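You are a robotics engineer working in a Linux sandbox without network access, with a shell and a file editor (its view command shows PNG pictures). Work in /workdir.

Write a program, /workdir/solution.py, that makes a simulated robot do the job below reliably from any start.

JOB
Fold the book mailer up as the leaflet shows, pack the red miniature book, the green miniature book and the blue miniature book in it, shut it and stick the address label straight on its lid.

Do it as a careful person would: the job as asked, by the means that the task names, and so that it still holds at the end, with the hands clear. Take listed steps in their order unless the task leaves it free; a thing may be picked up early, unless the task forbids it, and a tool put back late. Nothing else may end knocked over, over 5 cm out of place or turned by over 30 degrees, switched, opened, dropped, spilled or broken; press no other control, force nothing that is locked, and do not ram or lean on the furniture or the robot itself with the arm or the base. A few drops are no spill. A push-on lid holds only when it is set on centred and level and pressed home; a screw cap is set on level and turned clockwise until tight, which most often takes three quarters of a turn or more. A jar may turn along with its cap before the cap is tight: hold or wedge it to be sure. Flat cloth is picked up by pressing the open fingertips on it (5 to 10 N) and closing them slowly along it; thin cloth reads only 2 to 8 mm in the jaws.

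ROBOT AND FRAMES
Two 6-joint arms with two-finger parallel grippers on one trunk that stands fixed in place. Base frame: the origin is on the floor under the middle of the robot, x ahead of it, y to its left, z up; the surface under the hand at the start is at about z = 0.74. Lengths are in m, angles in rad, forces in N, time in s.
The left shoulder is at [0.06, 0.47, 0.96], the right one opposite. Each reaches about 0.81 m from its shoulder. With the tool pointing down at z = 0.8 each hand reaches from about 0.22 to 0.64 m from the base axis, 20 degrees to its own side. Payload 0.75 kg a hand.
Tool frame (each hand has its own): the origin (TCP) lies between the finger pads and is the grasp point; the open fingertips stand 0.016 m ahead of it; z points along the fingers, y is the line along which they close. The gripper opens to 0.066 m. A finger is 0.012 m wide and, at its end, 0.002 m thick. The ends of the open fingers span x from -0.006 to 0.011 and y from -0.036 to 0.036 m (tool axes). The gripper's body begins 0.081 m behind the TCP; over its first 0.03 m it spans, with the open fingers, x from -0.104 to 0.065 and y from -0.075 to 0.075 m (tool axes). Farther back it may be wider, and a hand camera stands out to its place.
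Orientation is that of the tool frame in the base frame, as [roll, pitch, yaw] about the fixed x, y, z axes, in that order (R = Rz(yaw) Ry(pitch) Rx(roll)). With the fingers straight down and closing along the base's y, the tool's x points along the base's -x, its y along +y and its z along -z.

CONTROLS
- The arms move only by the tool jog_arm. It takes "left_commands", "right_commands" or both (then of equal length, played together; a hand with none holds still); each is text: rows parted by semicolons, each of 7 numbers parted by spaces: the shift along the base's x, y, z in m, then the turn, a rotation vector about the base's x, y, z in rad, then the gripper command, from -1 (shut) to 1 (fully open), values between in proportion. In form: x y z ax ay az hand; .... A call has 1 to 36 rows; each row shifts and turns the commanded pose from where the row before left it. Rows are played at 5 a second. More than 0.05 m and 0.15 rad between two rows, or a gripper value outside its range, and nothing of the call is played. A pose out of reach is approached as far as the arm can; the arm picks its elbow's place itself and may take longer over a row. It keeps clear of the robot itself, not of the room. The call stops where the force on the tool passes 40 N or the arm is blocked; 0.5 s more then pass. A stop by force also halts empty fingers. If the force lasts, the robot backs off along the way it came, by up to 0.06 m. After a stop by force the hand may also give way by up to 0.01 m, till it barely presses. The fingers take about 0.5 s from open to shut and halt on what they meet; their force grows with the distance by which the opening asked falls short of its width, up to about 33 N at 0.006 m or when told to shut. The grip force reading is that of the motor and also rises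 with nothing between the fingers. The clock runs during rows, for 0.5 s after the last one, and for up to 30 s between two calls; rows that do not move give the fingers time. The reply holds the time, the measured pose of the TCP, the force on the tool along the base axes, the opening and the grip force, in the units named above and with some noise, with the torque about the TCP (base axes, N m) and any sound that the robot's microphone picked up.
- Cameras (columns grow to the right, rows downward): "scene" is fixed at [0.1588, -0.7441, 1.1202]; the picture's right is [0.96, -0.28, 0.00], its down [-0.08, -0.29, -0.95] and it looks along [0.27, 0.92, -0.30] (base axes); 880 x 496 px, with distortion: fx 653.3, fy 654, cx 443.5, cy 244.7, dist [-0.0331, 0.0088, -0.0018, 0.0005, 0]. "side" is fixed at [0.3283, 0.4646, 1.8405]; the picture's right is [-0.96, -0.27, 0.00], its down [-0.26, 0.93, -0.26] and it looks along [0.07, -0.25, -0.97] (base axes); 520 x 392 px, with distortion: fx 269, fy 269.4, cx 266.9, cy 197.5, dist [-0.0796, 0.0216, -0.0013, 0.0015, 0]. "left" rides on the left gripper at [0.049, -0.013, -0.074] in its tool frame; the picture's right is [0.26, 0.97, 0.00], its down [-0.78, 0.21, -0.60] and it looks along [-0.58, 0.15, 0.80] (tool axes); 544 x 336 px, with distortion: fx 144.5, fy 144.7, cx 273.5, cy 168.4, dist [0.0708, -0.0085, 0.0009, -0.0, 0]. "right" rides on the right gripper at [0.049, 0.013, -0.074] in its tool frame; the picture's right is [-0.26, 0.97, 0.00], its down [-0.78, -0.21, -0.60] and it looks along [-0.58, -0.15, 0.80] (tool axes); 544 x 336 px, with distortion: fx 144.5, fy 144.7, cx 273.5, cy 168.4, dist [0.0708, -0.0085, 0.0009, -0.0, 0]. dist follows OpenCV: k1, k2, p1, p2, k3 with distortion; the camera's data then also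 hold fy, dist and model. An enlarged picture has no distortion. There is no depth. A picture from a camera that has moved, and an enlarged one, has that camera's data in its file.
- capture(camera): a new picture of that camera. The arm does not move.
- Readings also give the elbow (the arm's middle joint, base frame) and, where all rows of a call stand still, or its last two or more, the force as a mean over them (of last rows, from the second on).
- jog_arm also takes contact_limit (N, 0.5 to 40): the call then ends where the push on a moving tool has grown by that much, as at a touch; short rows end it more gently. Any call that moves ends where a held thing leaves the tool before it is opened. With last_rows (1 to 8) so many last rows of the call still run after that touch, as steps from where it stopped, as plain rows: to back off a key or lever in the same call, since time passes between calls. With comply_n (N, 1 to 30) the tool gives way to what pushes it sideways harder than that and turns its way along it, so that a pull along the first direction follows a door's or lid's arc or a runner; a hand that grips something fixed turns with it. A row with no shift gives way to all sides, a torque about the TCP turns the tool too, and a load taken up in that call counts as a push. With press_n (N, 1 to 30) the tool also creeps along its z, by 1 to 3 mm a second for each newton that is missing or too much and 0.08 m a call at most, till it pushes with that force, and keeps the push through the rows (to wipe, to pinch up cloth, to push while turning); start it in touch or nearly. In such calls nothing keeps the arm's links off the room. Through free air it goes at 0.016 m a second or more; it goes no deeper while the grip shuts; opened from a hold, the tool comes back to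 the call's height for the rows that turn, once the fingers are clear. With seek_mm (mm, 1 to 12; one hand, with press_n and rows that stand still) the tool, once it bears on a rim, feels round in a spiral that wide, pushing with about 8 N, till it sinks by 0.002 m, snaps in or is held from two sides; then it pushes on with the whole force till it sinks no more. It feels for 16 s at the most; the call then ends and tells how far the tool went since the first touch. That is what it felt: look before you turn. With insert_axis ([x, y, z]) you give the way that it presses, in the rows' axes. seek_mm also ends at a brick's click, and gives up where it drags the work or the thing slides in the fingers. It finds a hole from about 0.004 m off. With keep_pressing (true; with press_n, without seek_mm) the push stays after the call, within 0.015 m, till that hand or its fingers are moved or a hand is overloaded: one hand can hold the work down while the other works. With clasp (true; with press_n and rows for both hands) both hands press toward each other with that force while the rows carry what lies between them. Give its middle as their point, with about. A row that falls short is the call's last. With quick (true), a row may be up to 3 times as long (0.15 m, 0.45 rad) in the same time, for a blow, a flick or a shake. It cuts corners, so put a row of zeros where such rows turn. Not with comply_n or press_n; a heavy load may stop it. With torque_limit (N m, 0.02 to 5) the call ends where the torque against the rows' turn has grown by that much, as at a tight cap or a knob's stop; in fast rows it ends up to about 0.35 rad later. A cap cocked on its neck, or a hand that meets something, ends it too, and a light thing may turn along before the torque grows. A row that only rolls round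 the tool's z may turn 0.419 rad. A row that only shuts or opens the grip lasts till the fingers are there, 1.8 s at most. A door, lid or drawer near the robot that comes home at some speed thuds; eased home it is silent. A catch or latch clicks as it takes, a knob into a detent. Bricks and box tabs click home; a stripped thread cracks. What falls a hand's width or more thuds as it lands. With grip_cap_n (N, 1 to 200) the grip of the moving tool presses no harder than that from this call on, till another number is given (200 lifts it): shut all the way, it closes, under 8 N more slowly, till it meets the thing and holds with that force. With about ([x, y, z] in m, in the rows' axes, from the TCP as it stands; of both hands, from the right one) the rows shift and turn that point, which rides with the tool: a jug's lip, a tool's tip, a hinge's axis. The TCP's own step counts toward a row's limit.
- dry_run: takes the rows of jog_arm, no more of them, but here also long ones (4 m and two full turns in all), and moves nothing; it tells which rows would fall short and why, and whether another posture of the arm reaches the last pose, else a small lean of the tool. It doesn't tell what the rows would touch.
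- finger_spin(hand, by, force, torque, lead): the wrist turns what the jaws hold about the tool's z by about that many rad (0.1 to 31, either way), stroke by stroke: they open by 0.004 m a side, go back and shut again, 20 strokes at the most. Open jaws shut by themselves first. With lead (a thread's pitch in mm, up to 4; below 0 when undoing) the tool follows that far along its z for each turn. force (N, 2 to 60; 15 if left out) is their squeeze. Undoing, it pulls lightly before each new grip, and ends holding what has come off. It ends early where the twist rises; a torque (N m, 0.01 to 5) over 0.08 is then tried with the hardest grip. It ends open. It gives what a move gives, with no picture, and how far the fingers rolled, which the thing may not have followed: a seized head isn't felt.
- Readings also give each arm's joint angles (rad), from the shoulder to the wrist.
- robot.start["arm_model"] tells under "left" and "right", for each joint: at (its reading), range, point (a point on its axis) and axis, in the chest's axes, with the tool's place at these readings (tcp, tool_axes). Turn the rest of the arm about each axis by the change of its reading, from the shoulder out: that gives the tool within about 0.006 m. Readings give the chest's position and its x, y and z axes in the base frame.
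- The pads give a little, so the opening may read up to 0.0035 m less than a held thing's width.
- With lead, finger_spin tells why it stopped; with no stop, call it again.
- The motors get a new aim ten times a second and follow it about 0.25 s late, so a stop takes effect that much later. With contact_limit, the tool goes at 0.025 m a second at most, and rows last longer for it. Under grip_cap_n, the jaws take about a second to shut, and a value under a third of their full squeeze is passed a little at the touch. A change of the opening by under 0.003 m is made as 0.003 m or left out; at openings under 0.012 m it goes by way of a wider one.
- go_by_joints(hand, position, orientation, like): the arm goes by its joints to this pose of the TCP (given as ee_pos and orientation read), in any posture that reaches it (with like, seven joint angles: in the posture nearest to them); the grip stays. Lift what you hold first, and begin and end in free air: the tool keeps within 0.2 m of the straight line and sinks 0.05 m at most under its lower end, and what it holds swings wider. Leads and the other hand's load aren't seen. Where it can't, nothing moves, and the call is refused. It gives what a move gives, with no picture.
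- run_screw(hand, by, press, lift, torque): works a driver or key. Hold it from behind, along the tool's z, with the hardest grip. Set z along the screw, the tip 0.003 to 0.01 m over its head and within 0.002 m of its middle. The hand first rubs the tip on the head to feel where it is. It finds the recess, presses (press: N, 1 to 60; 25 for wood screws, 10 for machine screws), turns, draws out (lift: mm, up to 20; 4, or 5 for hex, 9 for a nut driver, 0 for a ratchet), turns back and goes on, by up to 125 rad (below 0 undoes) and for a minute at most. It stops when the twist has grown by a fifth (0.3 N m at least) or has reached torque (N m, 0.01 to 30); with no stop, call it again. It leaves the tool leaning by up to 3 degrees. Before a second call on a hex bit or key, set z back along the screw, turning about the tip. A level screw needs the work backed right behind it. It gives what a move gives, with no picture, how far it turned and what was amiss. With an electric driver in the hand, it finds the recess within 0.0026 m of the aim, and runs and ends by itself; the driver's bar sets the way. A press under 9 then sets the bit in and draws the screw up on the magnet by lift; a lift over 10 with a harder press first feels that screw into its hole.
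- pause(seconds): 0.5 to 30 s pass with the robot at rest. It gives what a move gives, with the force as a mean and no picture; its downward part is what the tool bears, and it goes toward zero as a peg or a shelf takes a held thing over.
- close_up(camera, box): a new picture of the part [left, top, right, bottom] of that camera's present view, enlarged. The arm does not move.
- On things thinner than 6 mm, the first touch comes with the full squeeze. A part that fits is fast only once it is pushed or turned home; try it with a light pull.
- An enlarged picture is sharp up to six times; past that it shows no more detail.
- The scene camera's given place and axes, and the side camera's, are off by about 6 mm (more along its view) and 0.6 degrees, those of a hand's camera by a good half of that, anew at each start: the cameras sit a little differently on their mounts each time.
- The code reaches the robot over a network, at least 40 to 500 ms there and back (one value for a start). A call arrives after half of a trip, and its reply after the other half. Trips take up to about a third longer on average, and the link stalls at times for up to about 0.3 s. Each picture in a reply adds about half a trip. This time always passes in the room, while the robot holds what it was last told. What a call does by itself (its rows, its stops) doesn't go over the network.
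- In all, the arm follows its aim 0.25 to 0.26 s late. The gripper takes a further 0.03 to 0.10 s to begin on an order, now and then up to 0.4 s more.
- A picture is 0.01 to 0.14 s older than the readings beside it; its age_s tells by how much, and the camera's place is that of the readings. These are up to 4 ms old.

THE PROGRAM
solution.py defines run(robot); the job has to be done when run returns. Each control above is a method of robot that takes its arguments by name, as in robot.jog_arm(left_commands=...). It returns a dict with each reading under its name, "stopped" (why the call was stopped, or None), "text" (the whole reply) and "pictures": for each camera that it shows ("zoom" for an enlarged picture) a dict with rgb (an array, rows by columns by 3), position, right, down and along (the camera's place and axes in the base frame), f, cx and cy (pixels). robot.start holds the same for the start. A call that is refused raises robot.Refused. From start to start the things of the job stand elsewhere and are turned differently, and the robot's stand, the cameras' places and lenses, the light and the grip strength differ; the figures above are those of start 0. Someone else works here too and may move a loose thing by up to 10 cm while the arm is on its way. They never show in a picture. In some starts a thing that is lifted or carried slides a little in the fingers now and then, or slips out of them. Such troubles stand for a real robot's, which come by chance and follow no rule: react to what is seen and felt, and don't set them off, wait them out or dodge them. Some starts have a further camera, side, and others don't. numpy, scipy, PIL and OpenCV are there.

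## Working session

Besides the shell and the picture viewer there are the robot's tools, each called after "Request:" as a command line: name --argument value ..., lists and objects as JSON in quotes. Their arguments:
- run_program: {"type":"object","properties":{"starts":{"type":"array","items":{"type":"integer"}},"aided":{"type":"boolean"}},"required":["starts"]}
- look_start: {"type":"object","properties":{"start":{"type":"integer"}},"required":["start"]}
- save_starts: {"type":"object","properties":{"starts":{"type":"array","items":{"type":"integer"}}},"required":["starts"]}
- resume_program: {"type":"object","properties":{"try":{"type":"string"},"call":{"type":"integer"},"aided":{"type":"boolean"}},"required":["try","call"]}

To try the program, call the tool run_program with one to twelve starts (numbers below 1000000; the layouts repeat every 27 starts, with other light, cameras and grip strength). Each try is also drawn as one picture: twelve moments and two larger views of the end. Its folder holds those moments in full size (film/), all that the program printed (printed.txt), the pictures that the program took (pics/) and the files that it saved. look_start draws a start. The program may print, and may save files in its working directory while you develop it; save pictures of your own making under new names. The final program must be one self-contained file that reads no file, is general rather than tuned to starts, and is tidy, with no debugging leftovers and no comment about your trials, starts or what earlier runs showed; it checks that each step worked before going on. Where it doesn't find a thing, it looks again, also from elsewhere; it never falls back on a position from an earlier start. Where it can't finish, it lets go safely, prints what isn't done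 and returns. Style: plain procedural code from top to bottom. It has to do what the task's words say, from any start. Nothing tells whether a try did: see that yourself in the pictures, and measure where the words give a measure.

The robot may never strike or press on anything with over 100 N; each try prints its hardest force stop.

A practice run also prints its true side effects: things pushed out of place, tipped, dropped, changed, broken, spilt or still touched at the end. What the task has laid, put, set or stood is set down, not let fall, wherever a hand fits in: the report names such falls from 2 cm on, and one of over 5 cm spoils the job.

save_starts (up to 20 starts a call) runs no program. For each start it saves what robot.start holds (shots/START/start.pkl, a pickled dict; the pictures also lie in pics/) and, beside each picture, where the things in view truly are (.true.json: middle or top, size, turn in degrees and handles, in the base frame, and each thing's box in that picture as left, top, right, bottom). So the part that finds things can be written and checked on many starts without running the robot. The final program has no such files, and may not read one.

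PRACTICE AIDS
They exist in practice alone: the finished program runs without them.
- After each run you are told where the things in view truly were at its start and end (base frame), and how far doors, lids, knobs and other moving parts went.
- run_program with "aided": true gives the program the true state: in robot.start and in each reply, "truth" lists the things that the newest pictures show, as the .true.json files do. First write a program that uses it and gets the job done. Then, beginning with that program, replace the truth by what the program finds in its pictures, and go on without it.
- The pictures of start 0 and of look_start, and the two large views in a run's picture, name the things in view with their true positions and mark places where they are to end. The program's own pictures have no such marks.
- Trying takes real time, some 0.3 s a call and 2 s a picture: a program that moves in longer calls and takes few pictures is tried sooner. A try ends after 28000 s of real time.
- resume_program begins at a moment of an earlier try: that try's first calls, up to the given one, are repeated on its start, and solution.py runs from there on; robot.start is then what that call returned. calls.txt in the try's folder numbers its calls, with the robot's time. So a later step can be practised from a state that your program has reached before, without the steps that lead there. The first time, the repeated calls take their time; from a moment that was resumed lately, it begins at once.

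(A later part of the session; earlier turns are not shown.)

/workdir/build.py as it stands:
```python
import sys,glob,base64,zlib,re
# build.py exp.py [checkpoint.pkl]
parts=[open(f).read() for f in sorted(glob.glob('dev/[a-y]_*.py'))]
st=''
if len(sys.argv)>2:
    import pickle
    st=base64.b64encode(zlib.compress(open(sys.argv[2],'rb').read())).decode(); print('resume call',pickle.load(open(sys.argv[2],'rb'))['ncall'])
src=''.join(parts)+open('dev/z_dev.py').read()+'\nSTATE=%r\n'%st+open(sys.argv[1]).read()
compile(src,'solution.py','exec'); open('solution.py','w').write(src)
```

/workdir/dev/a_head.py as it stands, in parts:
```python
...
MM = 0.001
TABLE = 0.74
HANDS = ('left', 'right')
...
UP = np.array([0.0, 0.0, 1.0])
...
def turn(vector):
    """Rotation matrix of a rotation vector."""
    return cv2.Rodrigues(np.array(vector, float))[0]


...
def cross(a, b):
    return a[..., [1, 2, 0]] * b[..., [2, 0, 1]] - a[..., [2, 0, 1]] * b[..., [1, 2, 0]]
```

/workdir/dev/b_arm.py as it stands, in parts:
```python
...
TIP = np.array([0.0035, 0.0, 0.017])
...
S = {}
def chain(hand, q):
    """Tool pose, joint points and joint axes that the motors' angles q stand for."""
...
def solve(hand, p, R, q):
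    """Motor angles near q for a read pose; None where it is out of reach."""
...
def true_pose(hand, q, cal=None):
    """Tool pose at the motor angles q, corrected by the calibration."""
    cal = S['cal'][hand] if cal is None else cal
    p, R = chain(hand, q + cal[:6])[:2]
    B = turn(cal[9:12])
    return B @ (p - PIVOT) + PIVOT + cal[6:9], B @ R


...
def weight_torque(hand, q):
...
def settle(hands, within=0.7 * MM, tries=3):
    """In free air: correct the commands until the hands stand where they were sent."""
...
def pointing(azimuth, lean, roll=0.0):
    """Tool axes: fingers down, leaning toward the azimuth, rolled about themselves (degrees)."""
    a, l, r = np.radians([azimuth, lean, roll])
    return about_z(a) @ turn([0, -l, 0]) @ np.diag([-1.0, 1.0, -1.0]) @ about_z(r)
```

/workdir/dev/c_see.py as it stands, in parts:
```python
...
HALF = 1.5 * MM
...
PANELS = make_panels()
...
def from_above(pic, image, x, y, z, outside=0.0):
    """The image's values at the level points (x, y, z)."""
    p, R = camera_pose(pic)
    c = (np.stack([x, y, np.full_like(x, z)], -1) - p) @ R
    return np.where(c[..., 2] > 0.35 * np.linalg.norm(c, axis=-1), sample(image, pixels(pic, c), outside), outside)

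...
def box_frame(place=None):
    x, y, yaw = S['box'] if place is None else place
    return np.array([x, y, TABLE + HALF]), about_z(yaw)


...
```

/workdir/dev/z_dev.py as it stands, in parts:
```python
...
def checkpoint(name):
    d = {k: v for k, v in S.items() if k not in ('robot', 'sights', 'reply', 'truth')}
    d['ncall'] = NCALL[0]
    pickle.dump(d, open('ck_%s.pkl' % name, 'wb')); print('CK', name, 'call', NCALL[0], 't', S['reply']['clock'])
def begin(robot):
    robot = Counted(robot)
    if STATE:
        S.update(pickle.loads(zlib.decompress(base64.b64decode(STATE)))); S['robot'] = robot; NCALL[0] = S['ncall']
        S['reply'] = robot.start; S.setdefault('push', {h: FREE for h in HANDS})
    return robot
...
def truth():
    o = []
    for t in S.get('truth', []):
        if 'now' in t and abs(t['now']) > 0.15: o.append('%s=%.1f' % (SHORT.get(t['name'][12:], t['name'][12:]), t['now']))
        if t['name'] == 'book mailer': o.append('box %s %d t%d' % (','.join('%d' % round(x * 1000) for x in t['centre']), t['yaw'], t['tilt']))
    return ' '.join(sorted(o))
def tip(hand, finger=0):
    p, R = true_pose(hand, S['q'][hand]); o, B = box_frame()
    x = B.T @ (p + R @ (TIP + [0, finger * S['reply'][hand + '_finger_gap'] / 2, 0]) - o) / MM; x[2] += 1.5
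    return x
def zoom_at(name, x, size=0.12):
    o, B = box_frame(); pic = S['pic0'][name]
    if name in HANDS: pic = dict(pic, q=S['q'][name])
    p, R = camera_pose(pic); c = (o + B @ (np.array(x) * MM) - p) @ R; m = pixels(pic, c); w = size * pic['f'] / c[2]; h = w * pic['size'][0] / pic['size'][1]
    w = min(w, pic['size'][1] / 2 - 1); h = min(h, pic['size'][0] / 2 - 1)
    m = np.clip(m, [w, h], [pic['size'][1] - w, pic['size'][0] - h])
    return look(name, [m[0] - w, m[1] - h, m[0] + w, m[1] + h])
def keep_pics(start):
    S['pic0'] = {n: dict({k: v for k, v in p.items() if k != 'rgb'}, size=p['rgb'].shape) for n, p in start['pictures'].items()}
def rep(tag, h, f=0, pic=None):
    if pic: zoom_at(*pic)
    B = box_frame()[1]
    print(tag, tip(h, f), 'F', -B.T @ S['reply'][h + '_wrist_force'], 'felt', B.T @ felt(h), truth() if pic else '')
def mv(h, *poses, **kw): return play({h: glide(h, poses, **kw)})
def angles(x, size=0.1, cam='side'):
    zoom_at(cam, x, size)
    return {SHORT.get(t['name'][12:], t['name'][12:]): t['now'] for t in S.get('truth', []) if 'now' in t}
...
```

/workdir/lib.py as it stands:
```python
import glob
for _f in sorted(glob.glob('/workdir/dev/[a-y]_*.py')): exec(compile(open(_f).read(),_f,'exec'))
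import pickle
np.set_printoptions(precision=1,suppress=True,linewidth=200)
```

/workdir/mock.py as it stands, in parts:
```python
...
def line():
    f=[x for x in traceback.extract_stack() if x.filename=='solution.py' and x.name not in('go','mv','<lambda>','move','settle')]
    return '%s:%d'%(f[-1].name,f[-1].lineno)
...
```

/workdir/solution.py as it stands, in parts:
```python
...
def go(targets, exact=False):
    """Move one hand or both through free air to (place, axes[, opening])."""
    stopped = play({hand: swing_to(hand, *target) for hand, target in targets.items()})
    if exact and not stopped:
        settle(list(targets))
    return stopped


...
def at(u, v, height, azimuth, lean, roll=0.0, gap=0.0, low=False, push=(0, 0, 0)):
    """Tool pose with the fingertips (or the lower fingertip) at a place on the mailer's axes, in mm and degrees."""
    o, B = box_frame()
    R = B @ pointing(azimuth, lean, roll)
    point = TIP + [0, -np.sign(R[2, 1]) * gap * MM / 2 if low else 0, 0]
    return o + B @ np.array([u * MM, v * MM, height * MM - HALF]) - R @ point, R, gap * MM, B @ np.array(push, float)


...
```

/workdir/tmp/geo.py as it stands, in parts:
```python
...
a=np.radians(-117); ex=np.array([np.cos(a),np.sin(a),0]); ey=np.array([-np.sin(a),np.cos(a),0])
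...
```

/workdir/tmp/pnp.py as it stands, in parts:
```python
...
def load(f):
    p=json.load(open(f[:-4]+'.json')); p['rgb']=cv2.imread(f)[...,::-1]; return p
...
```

View /workdir/tmp/a.png

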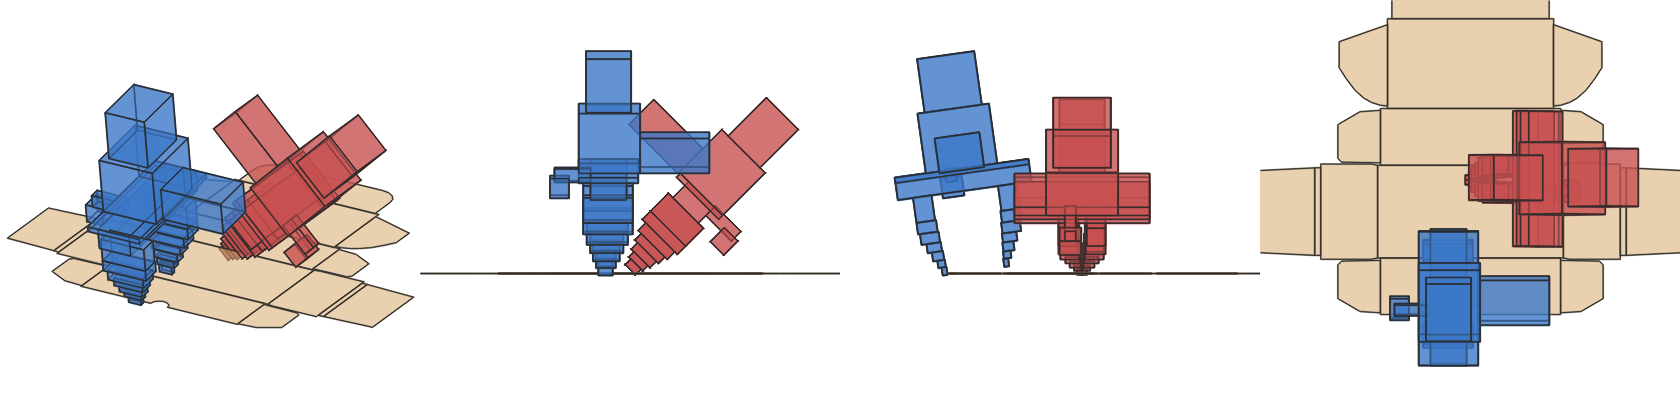

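Request:
resume_program --try "016_start15" --call 30

```text
start 15: the program ran to its end; ended at 133 s after 52 calls; force stops 0; side effects: none; picture: runs/020_start15/film.png
truly, at the start (base frame, m): book mailer middle [0.338, 0.037, 0.741], turned -91.0 degrees; miniature book middle [0.586, 0.341, 0.76], turned 4.0 degrees; book mailer inside top [0.342, 0.036, 0.743], turned -91.0 degrees; miniature book middle [0.572, 0.448, 0.76], turned 7.0 degrees; miniature book middle [0.559, 0.555, 0.76], turned 10.0 degrees; address label middle [0.358, -0.263, 0.815], turned -94.0 degrees; book mailer back wall middle [0.422, 0.036, 0.741], turned to -0.0 degrees (shut 90.0, open 0.0); book mailer right outer wall middle [0.337, -0.098, 0.741], turned to -0.0 degrees (shut 90.0, open 0.0); book mailer front wall middle [0.256, 0.037, 0.741], turned to 0.0 degrees (shut 90.0, open 0.0); book mailer right back ear middle [0.419, -0.087, 0.741], turned to 0.0 degrees (shut 90.0, open 0.0); book mailer right front ear middle [0.256, -0.085, 0.741], turned to -0.0 degrees (shut 90.0, open 0.0); book mailer right wall top middle [0.337, -0.133, 0.741], turned to -0.0 degrees (shut 90.0, open 0.0); book mailer lid middle [0.503, 0.035, 0.741], turned to -0.0 degrees (shut 90.0, open 0.0); book mailer right inner wall middle [0.336, -0.167, 0.741], turned to -0.0 degrees (shut 90.0, open 0.0); book mailer right lid wing middle [0.502, -0.08, 0.741], turned to 0.0 degrees (shut 90.0, open 0.0); book mailer left outer wall middle [0.34, 0.172, 0.741], turned to -0.0 degrees (shut 90.0, open 0.0)
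truly, at the end (base frame, m): book mailer middle [0.374, 0.048, 0.742], turned -92.0 degrees; miniature book middle [0.586, 0.341, 0.76], turned 4.0 degrees; book mailer inside top [0.378, 0.048, 0.743], turned -92.0 degrees; miniature book middle [0.572, 0.448, 0.76], turned 7.0 degrees; miniature book middle [0.559, 0.555, 0.76], turned 10.0 degrees; address label middle [0.358, -0.263, 0.815], turned -94.0 degrees; book mailer right wall top middle [0.367, -0.122, 0.742], turned to -0.1 degrees (shut 90.0, open 0.0); book mailer left wall top middle [0.381, 0.217, 0.742], turned to -0.2 degrees (shut 90.0, open 0.0); book mailer right inner wall middle [0.366, -0.156, 0.742], turned to 0.1 degrees (shut 90.0, open 0.0); book mailer left inner wall middle [0.382, 0.251, 0.742], turned to 0.2 degrees (shut 90.0, open 0.0); book mailer right outer wall middle [0.369, -0.087, 0.742], turned to 0.0 degrees (shut 90.0, open 0.0); book mailer left outer wall middle [0.379, 0.183, 0.742], turned to 0.0 degrees (shut 90.0, open 0.0); book mailer left front ear middle [0.297, 0.173, 0.742], turned to 0.0 degrees (shut 90.0, open 0.0); book mailer right front ear middle [0.288, -0.071, 0.742], turned to 0.0 degrees (shut 90.0, open 0.0); book mailer right back ear middle [0.451, -0.078, 0.742], turned to 0.0 degrees (shut 90.0, open 0.0); book mailer left back ear middle [0.46, 0.167, 0.742], turned to 0.0 degrees (shut 90.0, open 0.0)
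truly, parts that move: book mailer back wall turns from 90 (shut) to 0 (open) degrees: -0 at the start, -0 to -0 on the way, -0 at the end; book mailer right outer wall turns from 90 (shut) to 0 (open) degrees: -0 at the start, -0 to -0 on the way, 0 at the end; book mailer front wall turns from 90 (shut) to 0 (open) degrees: 0 at the start, 0 to 0 on the way, 0 at the end; book mailer right back ear turns from 90 (shut) to 0 (open) degrees: 0 at the start, -0.1 to 0 on the way, 0 at the end; book mailer right front ear turns from 90 (shut) to 0 (open) degrees: -0 at the start, -0 to -0 on the way, 0 at the end; book mailer right wall top turns from 90 (shut) to 0 (open) degrees: -0 at the start, -0.3 to -0 on the way, -0.1 at the end; book mailer lid turns from 90 (shut) to 0 (open) degrees: -0 at the start, -0 to -0 on the way, -0 at the end; book mailer right inner wall turns from 90 (shut) to 0 (open) degrees: -0 at the start, -0 to 0.4 on the way, 0.1 at the end
```

```bash
cd /workdir && cat > tmp/stiff.py <<'E'
exec(open('lib.py').read())
S.update(pickle.load(open('runs/016_start15/ck_drag.pkl','rb')))
log=pickle.load(open('runs/020_start15/log.pkl','rb'))
np.set_printoptions(precision=2)
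for hand in HANDS:
    T=[];D=[];G=[]
    for h,q,cmd,F,M,aim,push,way in log:
        if h!=hand: continue
        p,R,pts,ax=chain(h,q); tau=-(cross(ax,p-pts)@F+ax@M)
        T.append(tau); D.append(solve(h,*cmd,q)-q); G.append(weight_torque(h,q))
    T,D,G=map(np.array,(T,D,G))
    for j in range(6):
        A=np.c_[D[:,j],G[:,j],np.ones(len(T))]
        x=np.linalg.lstsq(A,T[:,j],rcond=None)[0]; print(hand,j,x,'rms',(A@x-T[:,j]).std().round(3),'range',T[:,j].std().round(2), 'G',G[:,j].mean().round(2),G[:,j].std().round(2))
np.set_printoptions(precision=1)
o,B=box_frame()
for h,q,cmd,F,M,aim,push,way in log[1::2]:
    p,R=true_pose(h,q); p0,R0=true_pose(h,aim); print(B.T@push,B.T@(p+R@TIP-p0-R0@TIP)/MM,-B.T@F,np.degrees(q-aim))
E
python3 tmp/stiff.py
```

```text
left 0 [71.17  0.   -0.03] rms 0.514 range 1.8 G 0.0 0.0
left 1 [226.79   1.1   -4.43] rms 1.128 range 4.69 G 7.15 0.44
left 2 [266.61  -0.52   3.41] rms 1.278 range 3.29 G 2.82 0.29
left 3 [41.96  0.07 -0.22] rms 0.322 range 0.83 G -0.1 0.1
left 4 [106.01   2.91   0.06] rms 0.617 range 1.8 G 0.03 0.2
left 5 [ 4.35  2.34 -0.09] rms 0.166 range 0.17 G 0.01 0.01
right 0 [71.7   0.    0.06] rms 0.5 range 2.1 G 0.0 0.0
right 1 [237.45   0.52  -0.85] rms 1.665 range 5.37 G 8.3 0.41
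right 2 [292.     1.15  -0.65] rms 1.566 range 3.91 G 3.32 0.24
right 3 [48.21  0.18 -0.09] rms 0.293 range 0.9 G -0.09 0.13
right 4 [105.43   1.47  -0.29] rms 0.827 range 1.6 G 0.08 0.14
right 5 [ 4.97  1.53 -0.04] rms 0.116 range 0.13 G 0.01 0.01
[0. 0. 0.] [ 0.1  0.5 -0.1] [-6.5  7.  -3. ] [-0.   0.   0.   0.1 -0.1 -0.2]
[0. 0. 0.] [-0.9 -0.5  2.8] [-5.2  5.1 -4.2] [ 0.1 -0.3 -0.1 -0.7  0.3  0.9]
[ 0.  0. -8.] [ 0.8 -0.2 -1.1] [  0.6  -1.6 -12.1] [ 0.1  0.1 -0.1 -1.   0.1 -0.6]
[  0.   0. -16.] [ 2.6 -0.4 -2. ] [  1.5  -0.8 -18.8] [ 0.4  0.  -0.2 -3.5  0.1  0. ]
[  5.   0. -16.] [ 2.9 -0.6 -2.2] [ 10.9  -1.1 -16.7] [ 0.7 -0.1 -0.3 -5.6 -0.2  0.7]
[ -5.  -0. -16.] [ 3.2 -0.4 -2.5] [ -7.6  -2.  -21.1] [ 0.2  0.  -0.  -2.7  0.  -0.2]
[  0.   5. -16.] [ 2.8  0.  -2.5] [ -2.1  10.2 -22.2] [ 0.5 -0.  -0.1 -4.1 -0.4  1.2]
[ -0.  -5. -16.] [ 2.9 -3.  -2. ] [  5.8 -14.2 -18.3] [ 0.4 -0.1  0.1 -3.1  0.2 -0.5]
[ 0.  0. -5.] [ 2.6 -3.7 -2. ] [-5.5  4.1 -8.2] [ 0.3 -0.1  0.1 -2.1  0.5  0.6]
[0. 0. 0.] [ 0.3 -4.2 -4. ] [ 4.4 -2.9  8. ] [ 0.3  0.3  0.3  0.4 -0.  -0.3]
[0. 0. 0.] [1.2 0.3 0.4] [-4.5  4.5 -2.7] [-0.2 -0.   0.  -0.1  0.3  0.2]
[0. 0. 0.] [1.  1.9 0.5] [-6.   5.8 -6.5] [-0.2 -0.1 -0.1 -0.5  0.   0.4]
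[ 0.  0. -8.] [ 0.7  2.3 -0.1] [ -0.2   1.7 -13.4] [ 0.1 -0.1 -0.5 -2.  -0.2  0.3]
[  0.   0. -16.] [ 0.7  2.4 -0.2] [  1.7   0.5 -24.3] [ 0.4 -0.2 -0.6 -3.3 -0.6 -0.4]
[  5.   0. -16.] [ 0.7  2.2 -0.1] [ 14.1  -0.2 -23.6] [ 1.  -0.4 -0.8 -5.5 -1.2 -0.6]
[ -5.  -0. -16.] [ 0.8  2.7 -0.3] [-10.5   1.1 -27.8] [ 0.3 -0.2 -0.3 -2.3 -0.9  0.1]
[  0.   5. -16.] [ 0.5  3.  -0.4] [ -1.   11.2 -30. ] [ 0.6 -0.3 -0.5 -3.5 -1.2  0.5]
[ -0.  -5. -16.] [0.8 0.1 0.1] [  2.1  -4.4 -21.2] [ 0.8 -0.3 -0.7 -4.6 -0.4 -0.5]
[ 0.  0. -5.] [ 0.5 -0.3  0.1] [ -4.5   4.2 -14.6] [ 0.3 -0.1 -0.4 -2.3  0.1  0.4]
[0. 0. 0.] [ 1.6 -0.8 -1.9] [ 5.4 -4.9  7.7] [-0.1  0.1  0.4  0.5 -0.1 -0.7]
[0. 0. 0.] [ 1.  -5.  -3.4] [ 12.1 -10.3   6.6] [ 0.4  0.   0.6 -0.2  0.1  0.2]
[0. 0. 0.] [ 1.  -3.4 -1.6] [-9.2  8.5 -8.7] [ 0.2 -0.1  0.4 -0.   0.2  0.2]
[ 0.  0. -8.] [ 0.4 -2.  -2.4] [ -5.2   6.5 -13.6] [ 0.2  0.3 -0.2 -0.3  0.6  0.2]
[  0.   0. -16.] [ 1.4 -2.3 -2.4] [ -3.2   1.1 -22.2] [ 0.2  0.2 -0.1 -0.5  0.7  0.5]
[  5.   0. -16.] [ 5.2 -1.9 -2.1] [ 10.4  -1.5 -26.5] [ 0.   0.1 -0.1 -1.3  1.5  0. ]
[ -5.  -0. -16.] [ 5.6 -1.8 -2.5] [ -6.2  -4.4 -24.1] [-0.5  0.   0.2  0.8  1.  -0.6]
[  0.   5. -16.] [ 5.  -1.7 -2.1] [ -1.    8.6 -21.7] [ 0.1 -0.   0.2 -2.   0.9  0.9]
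[ -0.  -5. -16.] [ 5.7 -6.7 -2.7] [ -0.1  -8.2 -17.5] [-0.1 -0.1  0.3  0.5  2.   1.1]
[ 0.  0. -5.] [ 1.2 -6.3 -2.5] [ 1.1 -0.2 -9.9] [ 0.4 -0.1  0.5 -0.1  0.5  0.1]
[0. 0. 0.] [-1.5 -1.4  0.2] [-0.3 -0.3  8.1] [ 0.2  0.  -0.1  0.2  0.2 -0. ]
[0. 0. 0.] [ 0.1 -0.1 -0.3] [-7.5  7.2 -2.8] [ 0.1  0.1 -0.1 -0.2  0.2  0.2]
[0. 0. 0.] [ 0.4 -0.1  0.3] [-3.1  3.1 -4.6] [-0.1  0.1 -0.2  0.2  0.5  0.1]
[ 0.  0. -8.] [ 0.1  1.3 -2.9] [ 4.3 -3.4 -7.9] [-0.1  0.5 -0.2 -0.  -0.3 -0.2]
[  0.   0. -16.] [ 0.1  1.4 -2.9] [  2.9  -1.7 -18.9] [ 0.1  0.5 -0.2 -0.7 -0.3  0.5]
[  5.   0. -16.] [ 0.2  1.4 -2.8] [ 12.1   1.2 -18. ] [ 0.5  0.5 -0.3 -2.1 -0.2  0.5]
[ -5.  -0. -16.] [ 0.2  1.4 -3.1] [ -9.5  -2.2 -25.4] [-0.5  0.6 -0.2  1.1 -0.2 -0.7]
[  0.   5. -16.] [-0.3  1.8 -3. ] [  4.8   8.2 -19.6] [ 0.4  0.5 -0.2 -1.6 -0.6  0.1]
[ -0.  -5. -16.] [ 0.1 -2.7 -2.8] [  3.7  -9.6 -18.5] [-0.   0.5 -0.3  0.8  0.6 -0.5]
[ 0.  0. -5.] [-0.2 -2.5 -3. ] [ -2.4   2.7 -10.7] [ 0.2  0.5 -0.3  0.   0.4  0.2]
[0. 0. 0.] [-0.8  0.5 -0.8] [0.5 0.6 7.9] [-0.2  0.1  0.1  0.8 -0.5 -1. ]
```

```bash
cd /workdir && cat > tmp/stiff.py <<'E'
exec(open('lib.py').read())
S.update(pickle.load(open('runs/016_start15/ck_drag.pkl','rb')))
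log=pickle.load(open('runs/020_start15/log.pkl','rb'))
np.set_printoptions(precision=2)
for hand in HANDS:
    T=[];D=[];G=[]
    for h,q,cmd,F,M,aim,push,way in log:
        if h!=hand: continue
        p,R,pts,ax=chain(h,q); tau=-(cross(ax,p-pts)@F+ax@M)
        T.append(tau); D.append(solve(h,*cmd,q)-q); G.append(weight_torque(h,q))
    T,D,G=map(np.array,(T,D,G))
    T3=T.reshape(4,10,6); D3=D.reshape(4,10,6)
    for k in range(4):
        t=T3[k]-T3[k].mean(0); d=D3[k]-D3[k].mean(0); K=(t*d).sum(0)/(d*d).sum(0)
        print(hand,k,K.round(0),(t-K*d).std(0))
print(np.c_[np.degrees(D3[0]),T3[0]])
E
python3 tmp/stiff.py
```

```text
left 0 [ 79. 219. 337.  36. 120.  -6.] [0.39 1.16 1.29 0.16 0.43 0.16]
left 1 [ 69. 240. 262.  49. 120.   5.] [0.66 1.08 0.67 0.43 0.66 0.15]
left 2 [ 64. 230. 266.  26. 105.   2.] [0.37 1.2  1.7  0.25 0.56 0.13]
left 3 [ 73. 238. 255.  53.  86.  16.] [0.21 0.88 0.75 0.21 0.53 0.14]
right 0 [ 74. 234. 365.  44. 126.   5.] [0.6  1.5  1.49 0.39 0.45 0.13]
right 1 [ 68. 242. 281.  48. 106.  -1.] [0.57 1.37 0.58 0.31 0.68 0.11]
right 2 [ 69. 227. 259.  45. 111.   5.] [0.4  1.81 2.15 0.19 1.11 0.11]
right 3 [ 77. 265. 301.  54.  91.  10.] [0.32 1.69 0.94 0.18 0.72 0.1 ]
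[[ 0.25 -0.34 -0.84 -0.18 -0.19  0.27 -0.87 -0.15 -2.72  0.22 -1.48 -0.04]
 [ 0.14 -0.05 -0.71  0.62 -0.49 -0.67 -0.82  0.5  -1.89  0.24 -1.47  0.09]
 [ 0.18  0.56 -0.11 -1.38 -0.05  0.8   0.36  6.37  3.73 -0.63  0.22 -0.04]
 [-0.1   1.64  0.61 -1.09  0.19  0.18 -0.14 10.03  5.79 -1.18  0.42 -0.12]
 [-2.54  1.93  1.08 -1.61  0.7  -0.52 -2.87 10.46  8.08 -1.96  1.   -0.17]
 [ 2.13  1.44 -0.01  0.67 -0.03  0.39  2.95  9.95  4.09 -0.03  0.32  0.2 ]
 [-3.12  1.51  0.09 -1.14 -0.96 -1.06 -3.57  9.6   2.65 -1.37 -1.85 -0.27]
 [ 2.69  1.96  0.67 -0.88  1.65  0.77  4.35 12.68 10.89 -0.94  3.81  0.1 ]
 [-0.03  0.34 -0.59  0.59 -0.53 -0.37 -0.2   2.86 -0.39  0.17 -0.9   0.16]
 [ 0.02 -2.09 -0.47 -0.39  0.31  0.52  0.07 -3.03 -0.15  0.07  0.9  -0.02]]
```

```bash
cd /workdir && sed -i "s/STIFFNESS = .*/STIFFNESS = np.array([72.0, 235.0, 275.0, 45.0, 108.0, 10.0])/" dev/b_arm.py && cat >> dev/z_dev.py <<'E'
MOCK = False
def true_box():
    for t in S.get('truth', []):
        if t['name'] == 'book mailer': S['box'] = np.array([*t['centre'][:2], np.radians(t['yaw'])])
E
cat > exp/e10.py <<'E'
def run(robot):
    robot=begin(robot)
    L=lambda v,w,*F: at(-32,v,w,90,8,90,64,True,np.array(F)+[0.2*F[1],0,0])
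    go({'right':at(3,35,30,180,45),'left':L(-120,15,0,0,0)[:3]})
    mv('right',at(3,35,6,180,45),at(3,35,5,180,45,push=(0,0,-22))); rep('hold','right')
    f=-np.sign(true_pose('left',S['q']['left'])[1][2,1])
    def arc(a,N,m=0,r=63):
        c,s=np.cos(np.radians(a)),np.sin(np.radians(a))
        return L(-51.5-r*c-1.5*s,1.5+r*s-1.5*c-m,0,N*c,-N*s)
    for N,steps,speed in ((4,(2,4,7,12,20),0.02),(4,(20,),0.1),(7,(2,4,7,12,20),0.02),(7,(20,),0.1),(10,(20,),0.05)):
        mv('left',L(-118,15,0,0,0),speed=0.1); settle(['left'])
        if mv('left',L(-118,3,0,0,0),L(-118,0,0,0,0),L(-114.5,0,0,7,0),L(-114.5,0,0,7,0),L(-114.5,0,0,N,0),speed=0.02): return
        rep(('in',N,speed),'left',f,('left',[-32,-110,5],0.04))
        for top in steps:
            mv('left',arc(top,N),speed=speed); a=angles([-32,-100,5],0.05,'left'); print('  ',top,tip('left',f),a.get('F'),a.get('B'))
        mv('left',L(-128,30,0,0,0),speed=0.1); angles([0,0,0],0.15); true_box(); print(truth())
E
python3 build.py exp/e10.py runs/016_start15/ck_drag.pkl; python3 mock.py -q
```

```text
resume call 30
   @ run:658 8 hands 18 l mount-mount
time 42.200000000000045
```

Request:
resume_program --try "016_start15" --call 30 --aided true

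```text
start 15: the program ran to its end; ended at 117 s after 65 calls; force stops 0; side effects: parcel is still touched; picture: runs/021_start15/film.png
truly, at the start (base frame, m): book mailer middle [0.338, 0.037, 0.741], turned -91.0 degrees; miniature book middle [0.586, 0.341, 0.76], turned 4.0 degrees; book mailer inside top [0.342, 0.036, 0.743], turned -91.0 degrees; miniature book middle [0.572, 0.448, 0.76], turned 7.0 degrees; miniature book middle [0.559, 0.555, 0.76], turned 10.0 degrees; address label middle [0.358, -0.263, 0.815], turned -94.0 degrees; book mailer back wall middle [0.422, 0.036, 0.741], turned to -0.0 degrees (shut 90.0, open 0.0); book mailer right outer wall middle [0.337, -0.098, 0.741], turned to -0.0 degrees (shut 90.0, open 0.0); book mailer front wall middle [0.256, 0.037, 0.741], turned to 0.0 degrees (shut 90.0, open 0.0); book mailer right back ear middle [0.419, -0.087, 0.741], turned to 0.0 degrees (shut 90.0, open 0.0); book mailer right front ear middle [0.256, -0.085, 0.741], turned to -0.0 degrees (shut 90.0, open 0.0); book mailer right wall top middle [0.337, -0.133, 0.741], turned to -0.0 degrees (shut 90.0, open 0.0); book mailer lid middle [0.503, 0.035, 0.741], turned to -0.0 degrees (shut 90.0, open 0.0); book mailer right inner wall middle [0.336, -0.167, 0.741], turned to -0.0 degrees (shut 90.0, open 0.0); book mailer right lid wing middle [0.502, -0.08, 0.741], turned to 0.0 degrees (shut 90.0, open 0.0); book mailer left outer wall middle [0.34, 0.172, 0.741], turned to -0.0 degrees (shut 90.0, open 0.0)
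truly, at the end (base frame, m): book mailer middle [0.381, 0.048, 0.741], turned -91.0 degrees; miniature book middle [0.586, 0.341, 0.76], turned 4.0 degrees; book mailer inside top [0.385, 0.047, 0.743], turned -91.0 degrees; miniature book middle [0.572, 0.448, 0.76], turned 7.0 degrees; miniature book middle [0.559, 0.555, 0.76], turned 10.0 degrees; address label middle [0.358, -0.263, 0.815], turned -94.0 degrees; book mailer back wall middle [0.464, 0.046, 0.742], turned to 0.0 degrees (shut 90.0, open 0.0); book mailer front wall middle [0.298, 0.049, 0.742], turned to -0.0 degrees (shut 90.0, open 0.0); book mailer left front ear middle [0.302, 0.172, 0.742], turned to 0.0 degrees (shut 90.0, open 0.0); book mailer right back ear middle [0.46, -0.077, 0.742], turned to 0.0 degrees (shut 90.0, open 0.0); book mailer right outer wall middle [0.378, -0.087, 0.742], turned to 0.0 degrees (shut 90.0, open 0.0); book mailer lid middle [0.545, 0.044, 0.742], turned to -0.0 degrees (shut 90.0, open 0.0); book mailer left back ear middle [0.465, 0.168, 0.742], turned to 0.0 degrees (shut 90.0, open 0.0); book mailer left outer wall middle [0.384, 0.183, 0.742], turned to 0.1 degrees (shut 90.0, open 0.0); book mailer right front ear middle [0.297, -0.073, 0.742], turned to 0.0 degrees (shut 90.0, open 0.0); book mailer right wall top middle [0.377, -0.122, 0.742], turned to -0.0 degrees (shut 90.0, open 0.0)
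truly, parts that move: book mailer back wall turns from 90 (shut) to 0 (open) degrees: -0 at the start, -0 to -0 on the way, 0 at the end; book mailer right outer wall turns from 90 (shut) to 0 (open) degrees: -0 at the start, -0 to -0 on the way, 0 at the end; book mailer front wall turns from 90 (shut) to 0 (open) degrees: 0 at the start, 0 to 8.2 on the way, -0 at the end; book mailer right back ear turns from 90 (shut) to 0 (open) degrees: 0 at the start, 0 to 0 on the way, 0 at the end; book mailer right front ear turns from 90 (shut) to 0 (open) degrees: -0 at the start, -0 to -0 on the way, 0 at the end; book mailer right wall top turns from 90 (shut) to 0 (open) degrees: -0 at the start, -0 to -0 on the way, -0 at the end; book mailer lid turns from 90 (shut) to 0 (open) degrees: -0 at the start, -0 to -0 on the way, -0 at the end; book mailer right inner wall turns from 90 (shut) to 0 (open) degrees: -0 at the start, -0 to -0 on the way, -0 at the end
hold [ 4.2 35.6  4.7] F [ -1.   -0.3 -28.2] felt [ -5.5   3.4 -20.2] 
('in', 4, 0.02) [ -33.5 -113.1    1. ] F [ 8.1  7.6 -3.4] felt [ 2.5  4.  -7.7] F=0.2 box 380,47,741 -91 t0
   2 [ -33.  -112.9    1.8] 0.9 0.0
   4 [ -32.7 -112.9    2.9] 1.7 0.0
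   7 [ -32.5 -112.4    5.4] 3.9 0.0
   12 [ -34.1 -104.8   12.9] 0.9 0.0
   20 [ -33.9 -103.3   21.4] 0.9 0.0
F=0.9 box 380,47,741 -91 t0
('in', 4, 0.1) [ -32.6 -114.5    0.1] F [13.  12.1 -7. ] felt [ 2.2  4.4 -7.3] F=0.8 box 380,47,741 -91 t0
   20 [ -33.5 -103.5   24.3] 0.2 0.0
F=0.2 box 380,47,741 -91 t0
('in', 7, 0.02) [ -32.7 -114.2    0.1] F [13.5 15.3 -8.6] felt [ 1.3  6.4 -2.4] F=0.2 box 380,47,741 -91 t0
   2 [ -32.8 -114.1    0.5] 0.6 0.0
   4 [ -32.8 -113.9    2. ] 2.1 0.0
   7 [ -32.8 -114.1    4.5] 4.3 0.0
   12 [ -32.8 -113.6    8.6] 8.2 0.0
   20 [-38.6 -91.9  22.2] 0.0 0.0
box 380,48,741 -91 t0
('in', 7, 0.1) [ -32.3 -114.     0.7] F [11.2 10.8 -3.9] felt [ 3.1  7.5 -7.9] box 380,48,741 -91 t0
   20 [-36.5 -95.9  23.4] 0.1 0.0
box 380,48,741 -91 t0
('in', 10, 0.05) [ -33.9 -113.6   -0. ] F [15.7 17.8 -7.6] felt [ 4.4 10.6 -6.2] box 380,48,741 -91 t0
   20 [ -34.  -106.9   17.9] -0.0 0.0
box 381,48,741 -91 t0
```

```bash
cd /workdir && cat > exp/e11.py <<'E'
def run(robot):
    robot=begin(robot)
    L=lambda u,w,*F: at(u,-25,w,0,10,90,50,True,F)
    H=lambda w,*F: at(-10,-25,w,180,28,push=F)
    go({'right':H(30,0,0,0)[:3],'left':L(-240,15,0,0,0)[:3]})
    mv('right',H(6,0,0,0),H(4.5,0,0,-22)); rep('hold','right')
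    f=-np.sign(true_pose('left',S['q']['left'])[1][2,1])
    def arc(a,N,r=64):
        c,s=np.cos(np.radians(a)),np.sin(np.radians(a))
        return L(-170-r*c-1.5*s,1.5+r*s-1.5*c,N*c,0,-N*s)
    show=lambda a:[a.get(k) for k in('Lo','Lt','Li')]
    # small lift, release, slide under
    mv('left',L(-238,15,0,0,0),speed=0.1); settle(['left'])
    mv('left',L(-238,3,0,0,0),L(-238,0,0,0,0),L(-234,0,7,0,0),L(-234,0,7,0,0),L(-234,0,5,0,0),speed=0.02)
    mv('left',L(-234,6,5,0,0),L(-233.5,14,5,0,0),speed=0.02); print('lift',tip('left',f),show(angles([-190,-25,10])))
    mv('left',L(-245,14,0,0,0),speed=0.02); print('rest',tip('left',f),show(angles([-190,-25,10])))
    U=lambda u,w,*F: at(u,-25,w,0,40,90,50,True,F)
    go({'left':U(-243,10,0,0,0)[:3]},True)
    mv('left',U(-241,3,0,0,0),U(-240,1,0,0,0),U(-228,1,4,0,0),U(-222,1,4,0,0),U(-222,1,4,0,0),speed=0.02); print('under',tip('left',f),show(angles([-190,-25,10])),truth()); zoom_at('left',[-228,-25,5],0.05)
    for u,w in ((-218,20),(-208,45),(-190,70),(-165,90),(-135,100),(-105,100)):
        mv('left',U(u,w,0,0,0)); print('up',tip('left',f),show(angles([-170,-25,40])),S['reply']['left_wrist_force']); 
        if w>30:
            mv('left',U(-215,w-10,0,0,0) if w>60 else U(u-5,w-25,0,0,0)); print('   back',tip('left',f),show(angles([-170,-25,40])))
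    mv('left',U(-260,100,0,0,0)); print('off',show(angles([-170,-25,40])),truth())
    robot.pause(seconds=10); print('wait',show(angles([-170,-25,40])))
E
python3 build.py exp/e11.py runs/016_start15/ck_drag.pkl; python3 mock.py -q
```

```text
resume call 30
   @ run:675 14 hands 9 r mount-f12
   @ run:677 14 hands 16 r mount-f12
time 54.79999999999998
```

Request:
resume_program --try "016_start15" --call 30 --aided true

```text
start 15: the program ran to its end; ended at 131 s after 45 calls; force stops 0; side effects: parcel is still touched; picture: runs/022_start15/film.png
truly, at the start (base frame, m): book mailer middle [0.338, 0.037, 0.741], turned -91.0 degrees; miniature book middle [0.586, 0.341, 0.76], turned 4.0 degrees; book mailer inside top [0.342, 0.036, 0.743], turned -91.0 degrees; miniature book middle [0.572, 0.448, 0.76], turned 7.0 degrees; miniature book middle [0.559, 0.555, 0.76], turned 10.0 degrees; address label middle [0.358, -0.263, 0.815], turned -94.0 degrees; book mailer back wall middle [0.422, 0.036, 0.741], turned to -0.0 degrees (shut 90.0, open 0.0); book mailer right outer wall middle [0.337, -0.098, 0.741], turned to -0.0 degrees (shut 90.0, open 0.0); book mailer front wall middle [0.256, 0.037, 0.741], turned to 0.0 degrees (shut 90.0, open 0.0); book mailer right back ear middle [0.419, -0.087, 0.741], turned to 0.0 degrees (shut 90.0, open 0.0); book mailer right front ear middle [0.256, -0.085, 0.741], turned to -0.0 degrees (shut 90.0, open 0.0); book mailer right wall top middle [0.337, -0.133, 0.741], turned to -0.0 degrees (shut 90.0, open 0.0); book mailer lid middle [0.503, 0.035, 0.741], turned to -0.0 degrees (shut 90.0, open 0.0); book mailer right inner wall middle [0.336, -0.167, 0.741], turned to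 -0.0 degrees (shut 90.0, open 0.0); book mailer right lid wing middle [0.502, -0.08, 0.741], turned to 0.0 degrees (shut 90.0, open 0.0); book mailer left outer wall middle [0.34, 0.172, 0.741], turned to -0.0 degrees (shut 90.0, open 0.0)
truly, at the end (base frame, m): book mailer middle [0.38, 0.048, 0.741], turned -91.0 degrees; miniature book middle [0.586, 0.341, 0.76], turned 4.0 degrees; book mailer inside top [0.384, 0.047, 0.743], turned -91.0 degrees; miniature book middle [0.572, 0.448, 0.76], turned 7.0 degrees; miniature book middle [0.559, 0.555, 0.76], turned 10.0 degrees; address label middle [0.358, -0.263, 0.815], turned -94.0 degrees; book mailer front wall middle [0.297, 0.049, 0.742], turned to 0.0 degrees (shut 90.0, open 0.0); book mailer back wall middle [0.463, 0.046, 0.741], turned to -0.0 degrees (shut 90.0, open 0.0); book mailer left inner wall middle [0.384, 0.245, 0.777], turned to 0.8 degrees (shut 90.0, open 0.0); book mailer left outer wall middle [0.383, 0.181, 0.752], turned to 20.1 degrees (shut 90.0, open 0.0); book mailer left front ear middle [0.301, 0.172, 0.742], turned to 0.0 degrees (shut 90.0, open 0.0); book mailer right front ear middle [0.295, -0.073, 0.742], turned to 0.0 degrees (shut 90.0, open 0.0); book mailer left wall top middle [0.383, 0.213, 0.764], turned to 0.7 degrees (shut 90.0, open 0.0); book mailer right outer wall middle [0.377, -0.087, 0.742], turned to 0.0 degrees (shut 90.0, open 0.0); book mailer left back ear middle [0.464, 0.168, 0.742], turned to 0.0 degrees (shut 90.0, open 0.0); book mailer right back ear middle [0.458, -0.077, 0.742], turned to 0.0 degrees (shut 90.0, open 0.0)
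truly, parts that move: book mailer back wall turns from 90 (shut) to 0 (open) degrees: -0 at the start, -0 to -0 on the way, -0 at the end; book mailer right outer wall turns from 90 (shut) to 0 (open) degrees: -0 at the start, -0 to -0 on the way, 0 at the end; book mailer front wall turns from 90 (shut) to 0 (open) degrees: 0 at the start, 0 to 0 on the way, 0 at the end; book mailer right back ear turns from 90 (shut) to 0 (open) degrees: 0 at the start, 0 to 0 on the way, 0 at the end; book mailer right front ear turns from 90 (shut) to 0 (open) degrees: -0 at the start, -0 to -0 on the way, 0 at the end; book mailer right wall top turns from 90 (shut) to 0 (open) degrees: -0 at the start, -0 to -0 on the way, -0 at the end; book mailer lid turns from 90 (shut) to 0 (open) degrees: -0 at the start, -0 to -0 on the way, -0 at the end; book mailer right inner wall turns from 90 (shut) to 0 (open) degrees: -0 at the start, -0 to -0 on the way, -0 at the end
hold [ -9.1 -25.9   2.9] F [ -3.1  -0.2 -29.8] felt [ -2.2   1.2 -17. ] 
lift [-232.8  -25.6   12.2] [2.0, 3.6, 3.4]
rest [-243.6  -25.5   12.3] [0.3, 0.8, 0.9]
under [-219.7  -27.8    2.1] [4.6, 2.4, 2.0] Li=2.0 Lo=4.6 Lt=2.4 box 379,47,741 -91 t0
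up [-217.9  -23.7   19. ] [9.3, 5.0, 4.4] [6.4, 0.2, -9.3]
up [-211.2  -25.3   43.3] [16.8, 8.3, 7.4] [0.8, 0.7, -8.9]
   back [-214.3  -24.9   21.7] [10.7, 5.6, 5.2]
up [-193.   -26.6   67.5] [31.5, 8.0, 7.1] [0.5, 0.6, -8.3]
   back [-216.5  -22.7   60.7] [23.8, 5.3, 4.9]
up [-168.5  -26.4   89.1] [48.5, 7.9, 7.0] [0.3, 1.9, -6.8]
   back [-213.1  -23.2   80.3] [20.1, 0.7, 0.8]
up [-134.3  -28.2   99.9] [20.1, 0.7, 0.8] [-7.0, 4.0, 3.6]
   back [-214.9  -23.6   91.9] [20.1, 0.7, 0.8]
up [-107.   -28.3  100.4] [20.1, 0.7, 0.8] [-7.0, 5.2, 2.2]
   back [-213.9  -23.1   91.7] [20.1, 0.7, 0.8]
off [20.1, 0.7, 0.8] Li=0.8 Lo=20.1 Lt=0.7 box 380,47,741 -91 t0
wait [20.1, 0.7, 0.8]
```

```bash
cd /workdir
cat > tmp/top.py <<'E'
exec(open('lib.py').read())
import json
ims=[]
for n in range(27):
    st=pickle.load(open('shots/%d/start.pkl'%n,'rb')); pic=st['pictures']['side']; pic['camera']='side'; S['cal']={'side':np.zeros(6)}
    y,x=np.meshgrid(np.arange(.68,-.55,-.0045),np.arange(.92,.1,-.0045))
    im=np.stack([from_above(pic,pic['rgb'][...,c].astype('f4'),x,y,TABLE) for c in (2,1,0)],-1).clip(0,255).astype('u1')
    px=lambda X,Y:(int((.68-Y)/.0045),int((.92-X)/.0045))
    for X in (.2,.65): cv2.line(im,px(X,.68),px(X,-.55),(255,255,0),1)
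    for Y in (.29,-.19): cv2.line(im,px(.92,Y),px(.1,Y),(255,255,0),1)
    cv2.putText(im,str(n),(2,14),0,.5,(0,255,255),1); ims.append(im)
ims+=[ims[0]*0]*3
cv2.imwrite('tmp/a.png',np.vstack([np.hstack(ims[i:i+6]) for i in range(0,30,6)]))
E
python3 tmp/top.py
```

```text
(no output)
```

View /workdir/tmp/a.png

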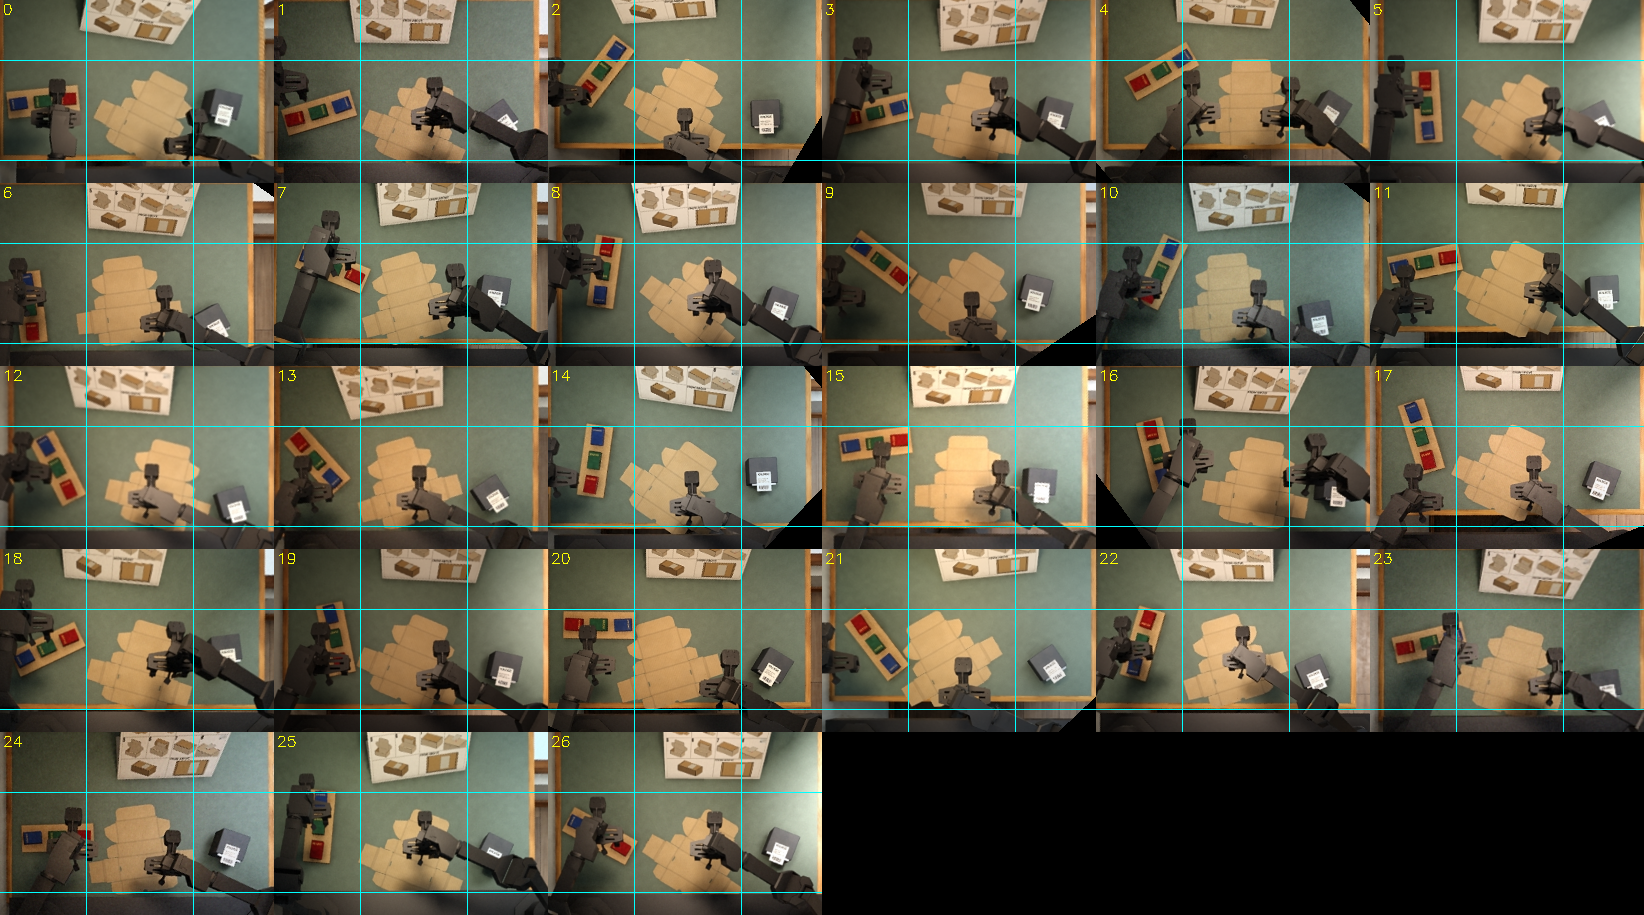

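```bash
cd /workdir && cat >> dev/d_cal.py <<'E'
def pose(point, axes, gap=0.0, finger=0, push=(0, 0, 0)):
    """Tool pose with the fingertips (or one of them) at a point of the mailer: u, v and height in mm."""
    o, B = box_frame()
    R = B @ axes
    return (o + B @ (np.array(point, float) * MM - HALF * UP) - R @ (TIP + [0, finger * gap * MM / 2, 0]), R, gap * MM,
            B @ np.array(push, float))


def lower_finger(axes):
    return -np.sign(axes[2, 1])


def swung(name, angle, point):
    """Where a point (u, v, height in mm) of the flat blank gets to as one crease folds, and the turn."""
    panel = PANELS[name]
    r, pivot = turn(panel['axis'] * np.radians(angle)), (panel['pivot'] + HALF * UP) / MM
    return pivot + r @ (np.array(point, float) - pivot), r


E
cat > exp/e12.py <<'E'
def show(x=(0,100,40),size=0.16):
    a=angles(x,size); return ' '.join('%s=%.1f'%kv for kv in sorted(a.items()) if abs(kv[1])>0.15)+' '+truth().split('box')[-1]
def run(robot):
    robot=begin(robot)
    H=pointing(150,28); A=pointing(0,10,90); f=lower_finger(A)
    go({'right':pose((20,0,25),H)[:3],'left':pose((-90,238,12),A,50,f)[:3]})
    mv('right',pose((20,0,6),H),pose((20,0,4),H,push=(0,0,-22))); settle(['left'])
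    P=lambda u,w,N=0: pose((u,238,w),A,50,f,(N,0,0))
    mv('left',P(-89.5,3),P(-89.5,0),P(-87.3,0,4),P(-87.3,0,4),P(-87.3,1,4),P(-87.3,2,4),P(-87.3,4,4),P(-87.3,16,4),speed=0.02); print('lift',tip('left',f),show())
    mv('left',P(-87.3,7,4),P(-95,7),speed=0.03); print('rest',tip('left',f),show())
    U=pointing(0,40,90)
    P=lambda u,w,N=0: pose((u,238,w),U,60,f,(N,0,0))
    go({'left':P(-95,8)[:3]},True)
    mv('left',P(-93,3),P(-92,1),P(-80,1,3),P(-68,1,3),P(-68,1,3),speed=0.02); print('under',tip('left',f),show())
    def arc(a,u=-68,h=-12):
        x,r=swung('back',a,(u,238,h)); return pose(x,turn([np.radians(0.45*a),0,0])@U,60,f)
    last=6
    for top,back in ((45,0),(80,40),(100,60),(115,70),(125,80)):
        mv('left',*[arc(a) for a in np.linspace(last,top,6)],speed=0.1); print(top,tip('left',f),show((0,60,90)))
        if back: mv('left',*[arc(a) for a in np.linspace(top,back+10,4)],speed=0.1); print('  back',show((0,60,90)))
        last=back+10 if back else top
    mv('left',arc(last,-130),speed=0.1); print('off',show((0,60,90))); checkpoint('back')
E
python3 build.py exp/e12.py runs/008_start15/ck_cal.pkl; python3 mock.py -q 7 12
```

```text
resume call 21
time 0.0Traceback (most recent call last):
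  File "solution.py", line 545, in go
    stopped = play({hand: swing_to(hand, *target) for hand, target in targets.items()})
                          ~~~~~~~~^^^^^^^^^^^^^^^
  File "solution.py", line 260, in swing_to
    q0, q1 = S['aim'][hand], posture(hand, p, R)
                             ~~~~~~~^^^^^^^^^^^^
  File "solution.py", line 255, in posture
    raise Trouble('the %s hand cannot reach %s' % (hand, np.round(p, 3)))
sol.Trouble: the left hand cannot reach [0.6 0.1 0.8]
Traceback (most recent call last):
  File "/workdir/mock.py", line 39, in <module>
    S['box']=FR[i][4]; ims.append(draw(*FR[i][1:4]))
             ~~^^^
IndexError: list index out of range
```

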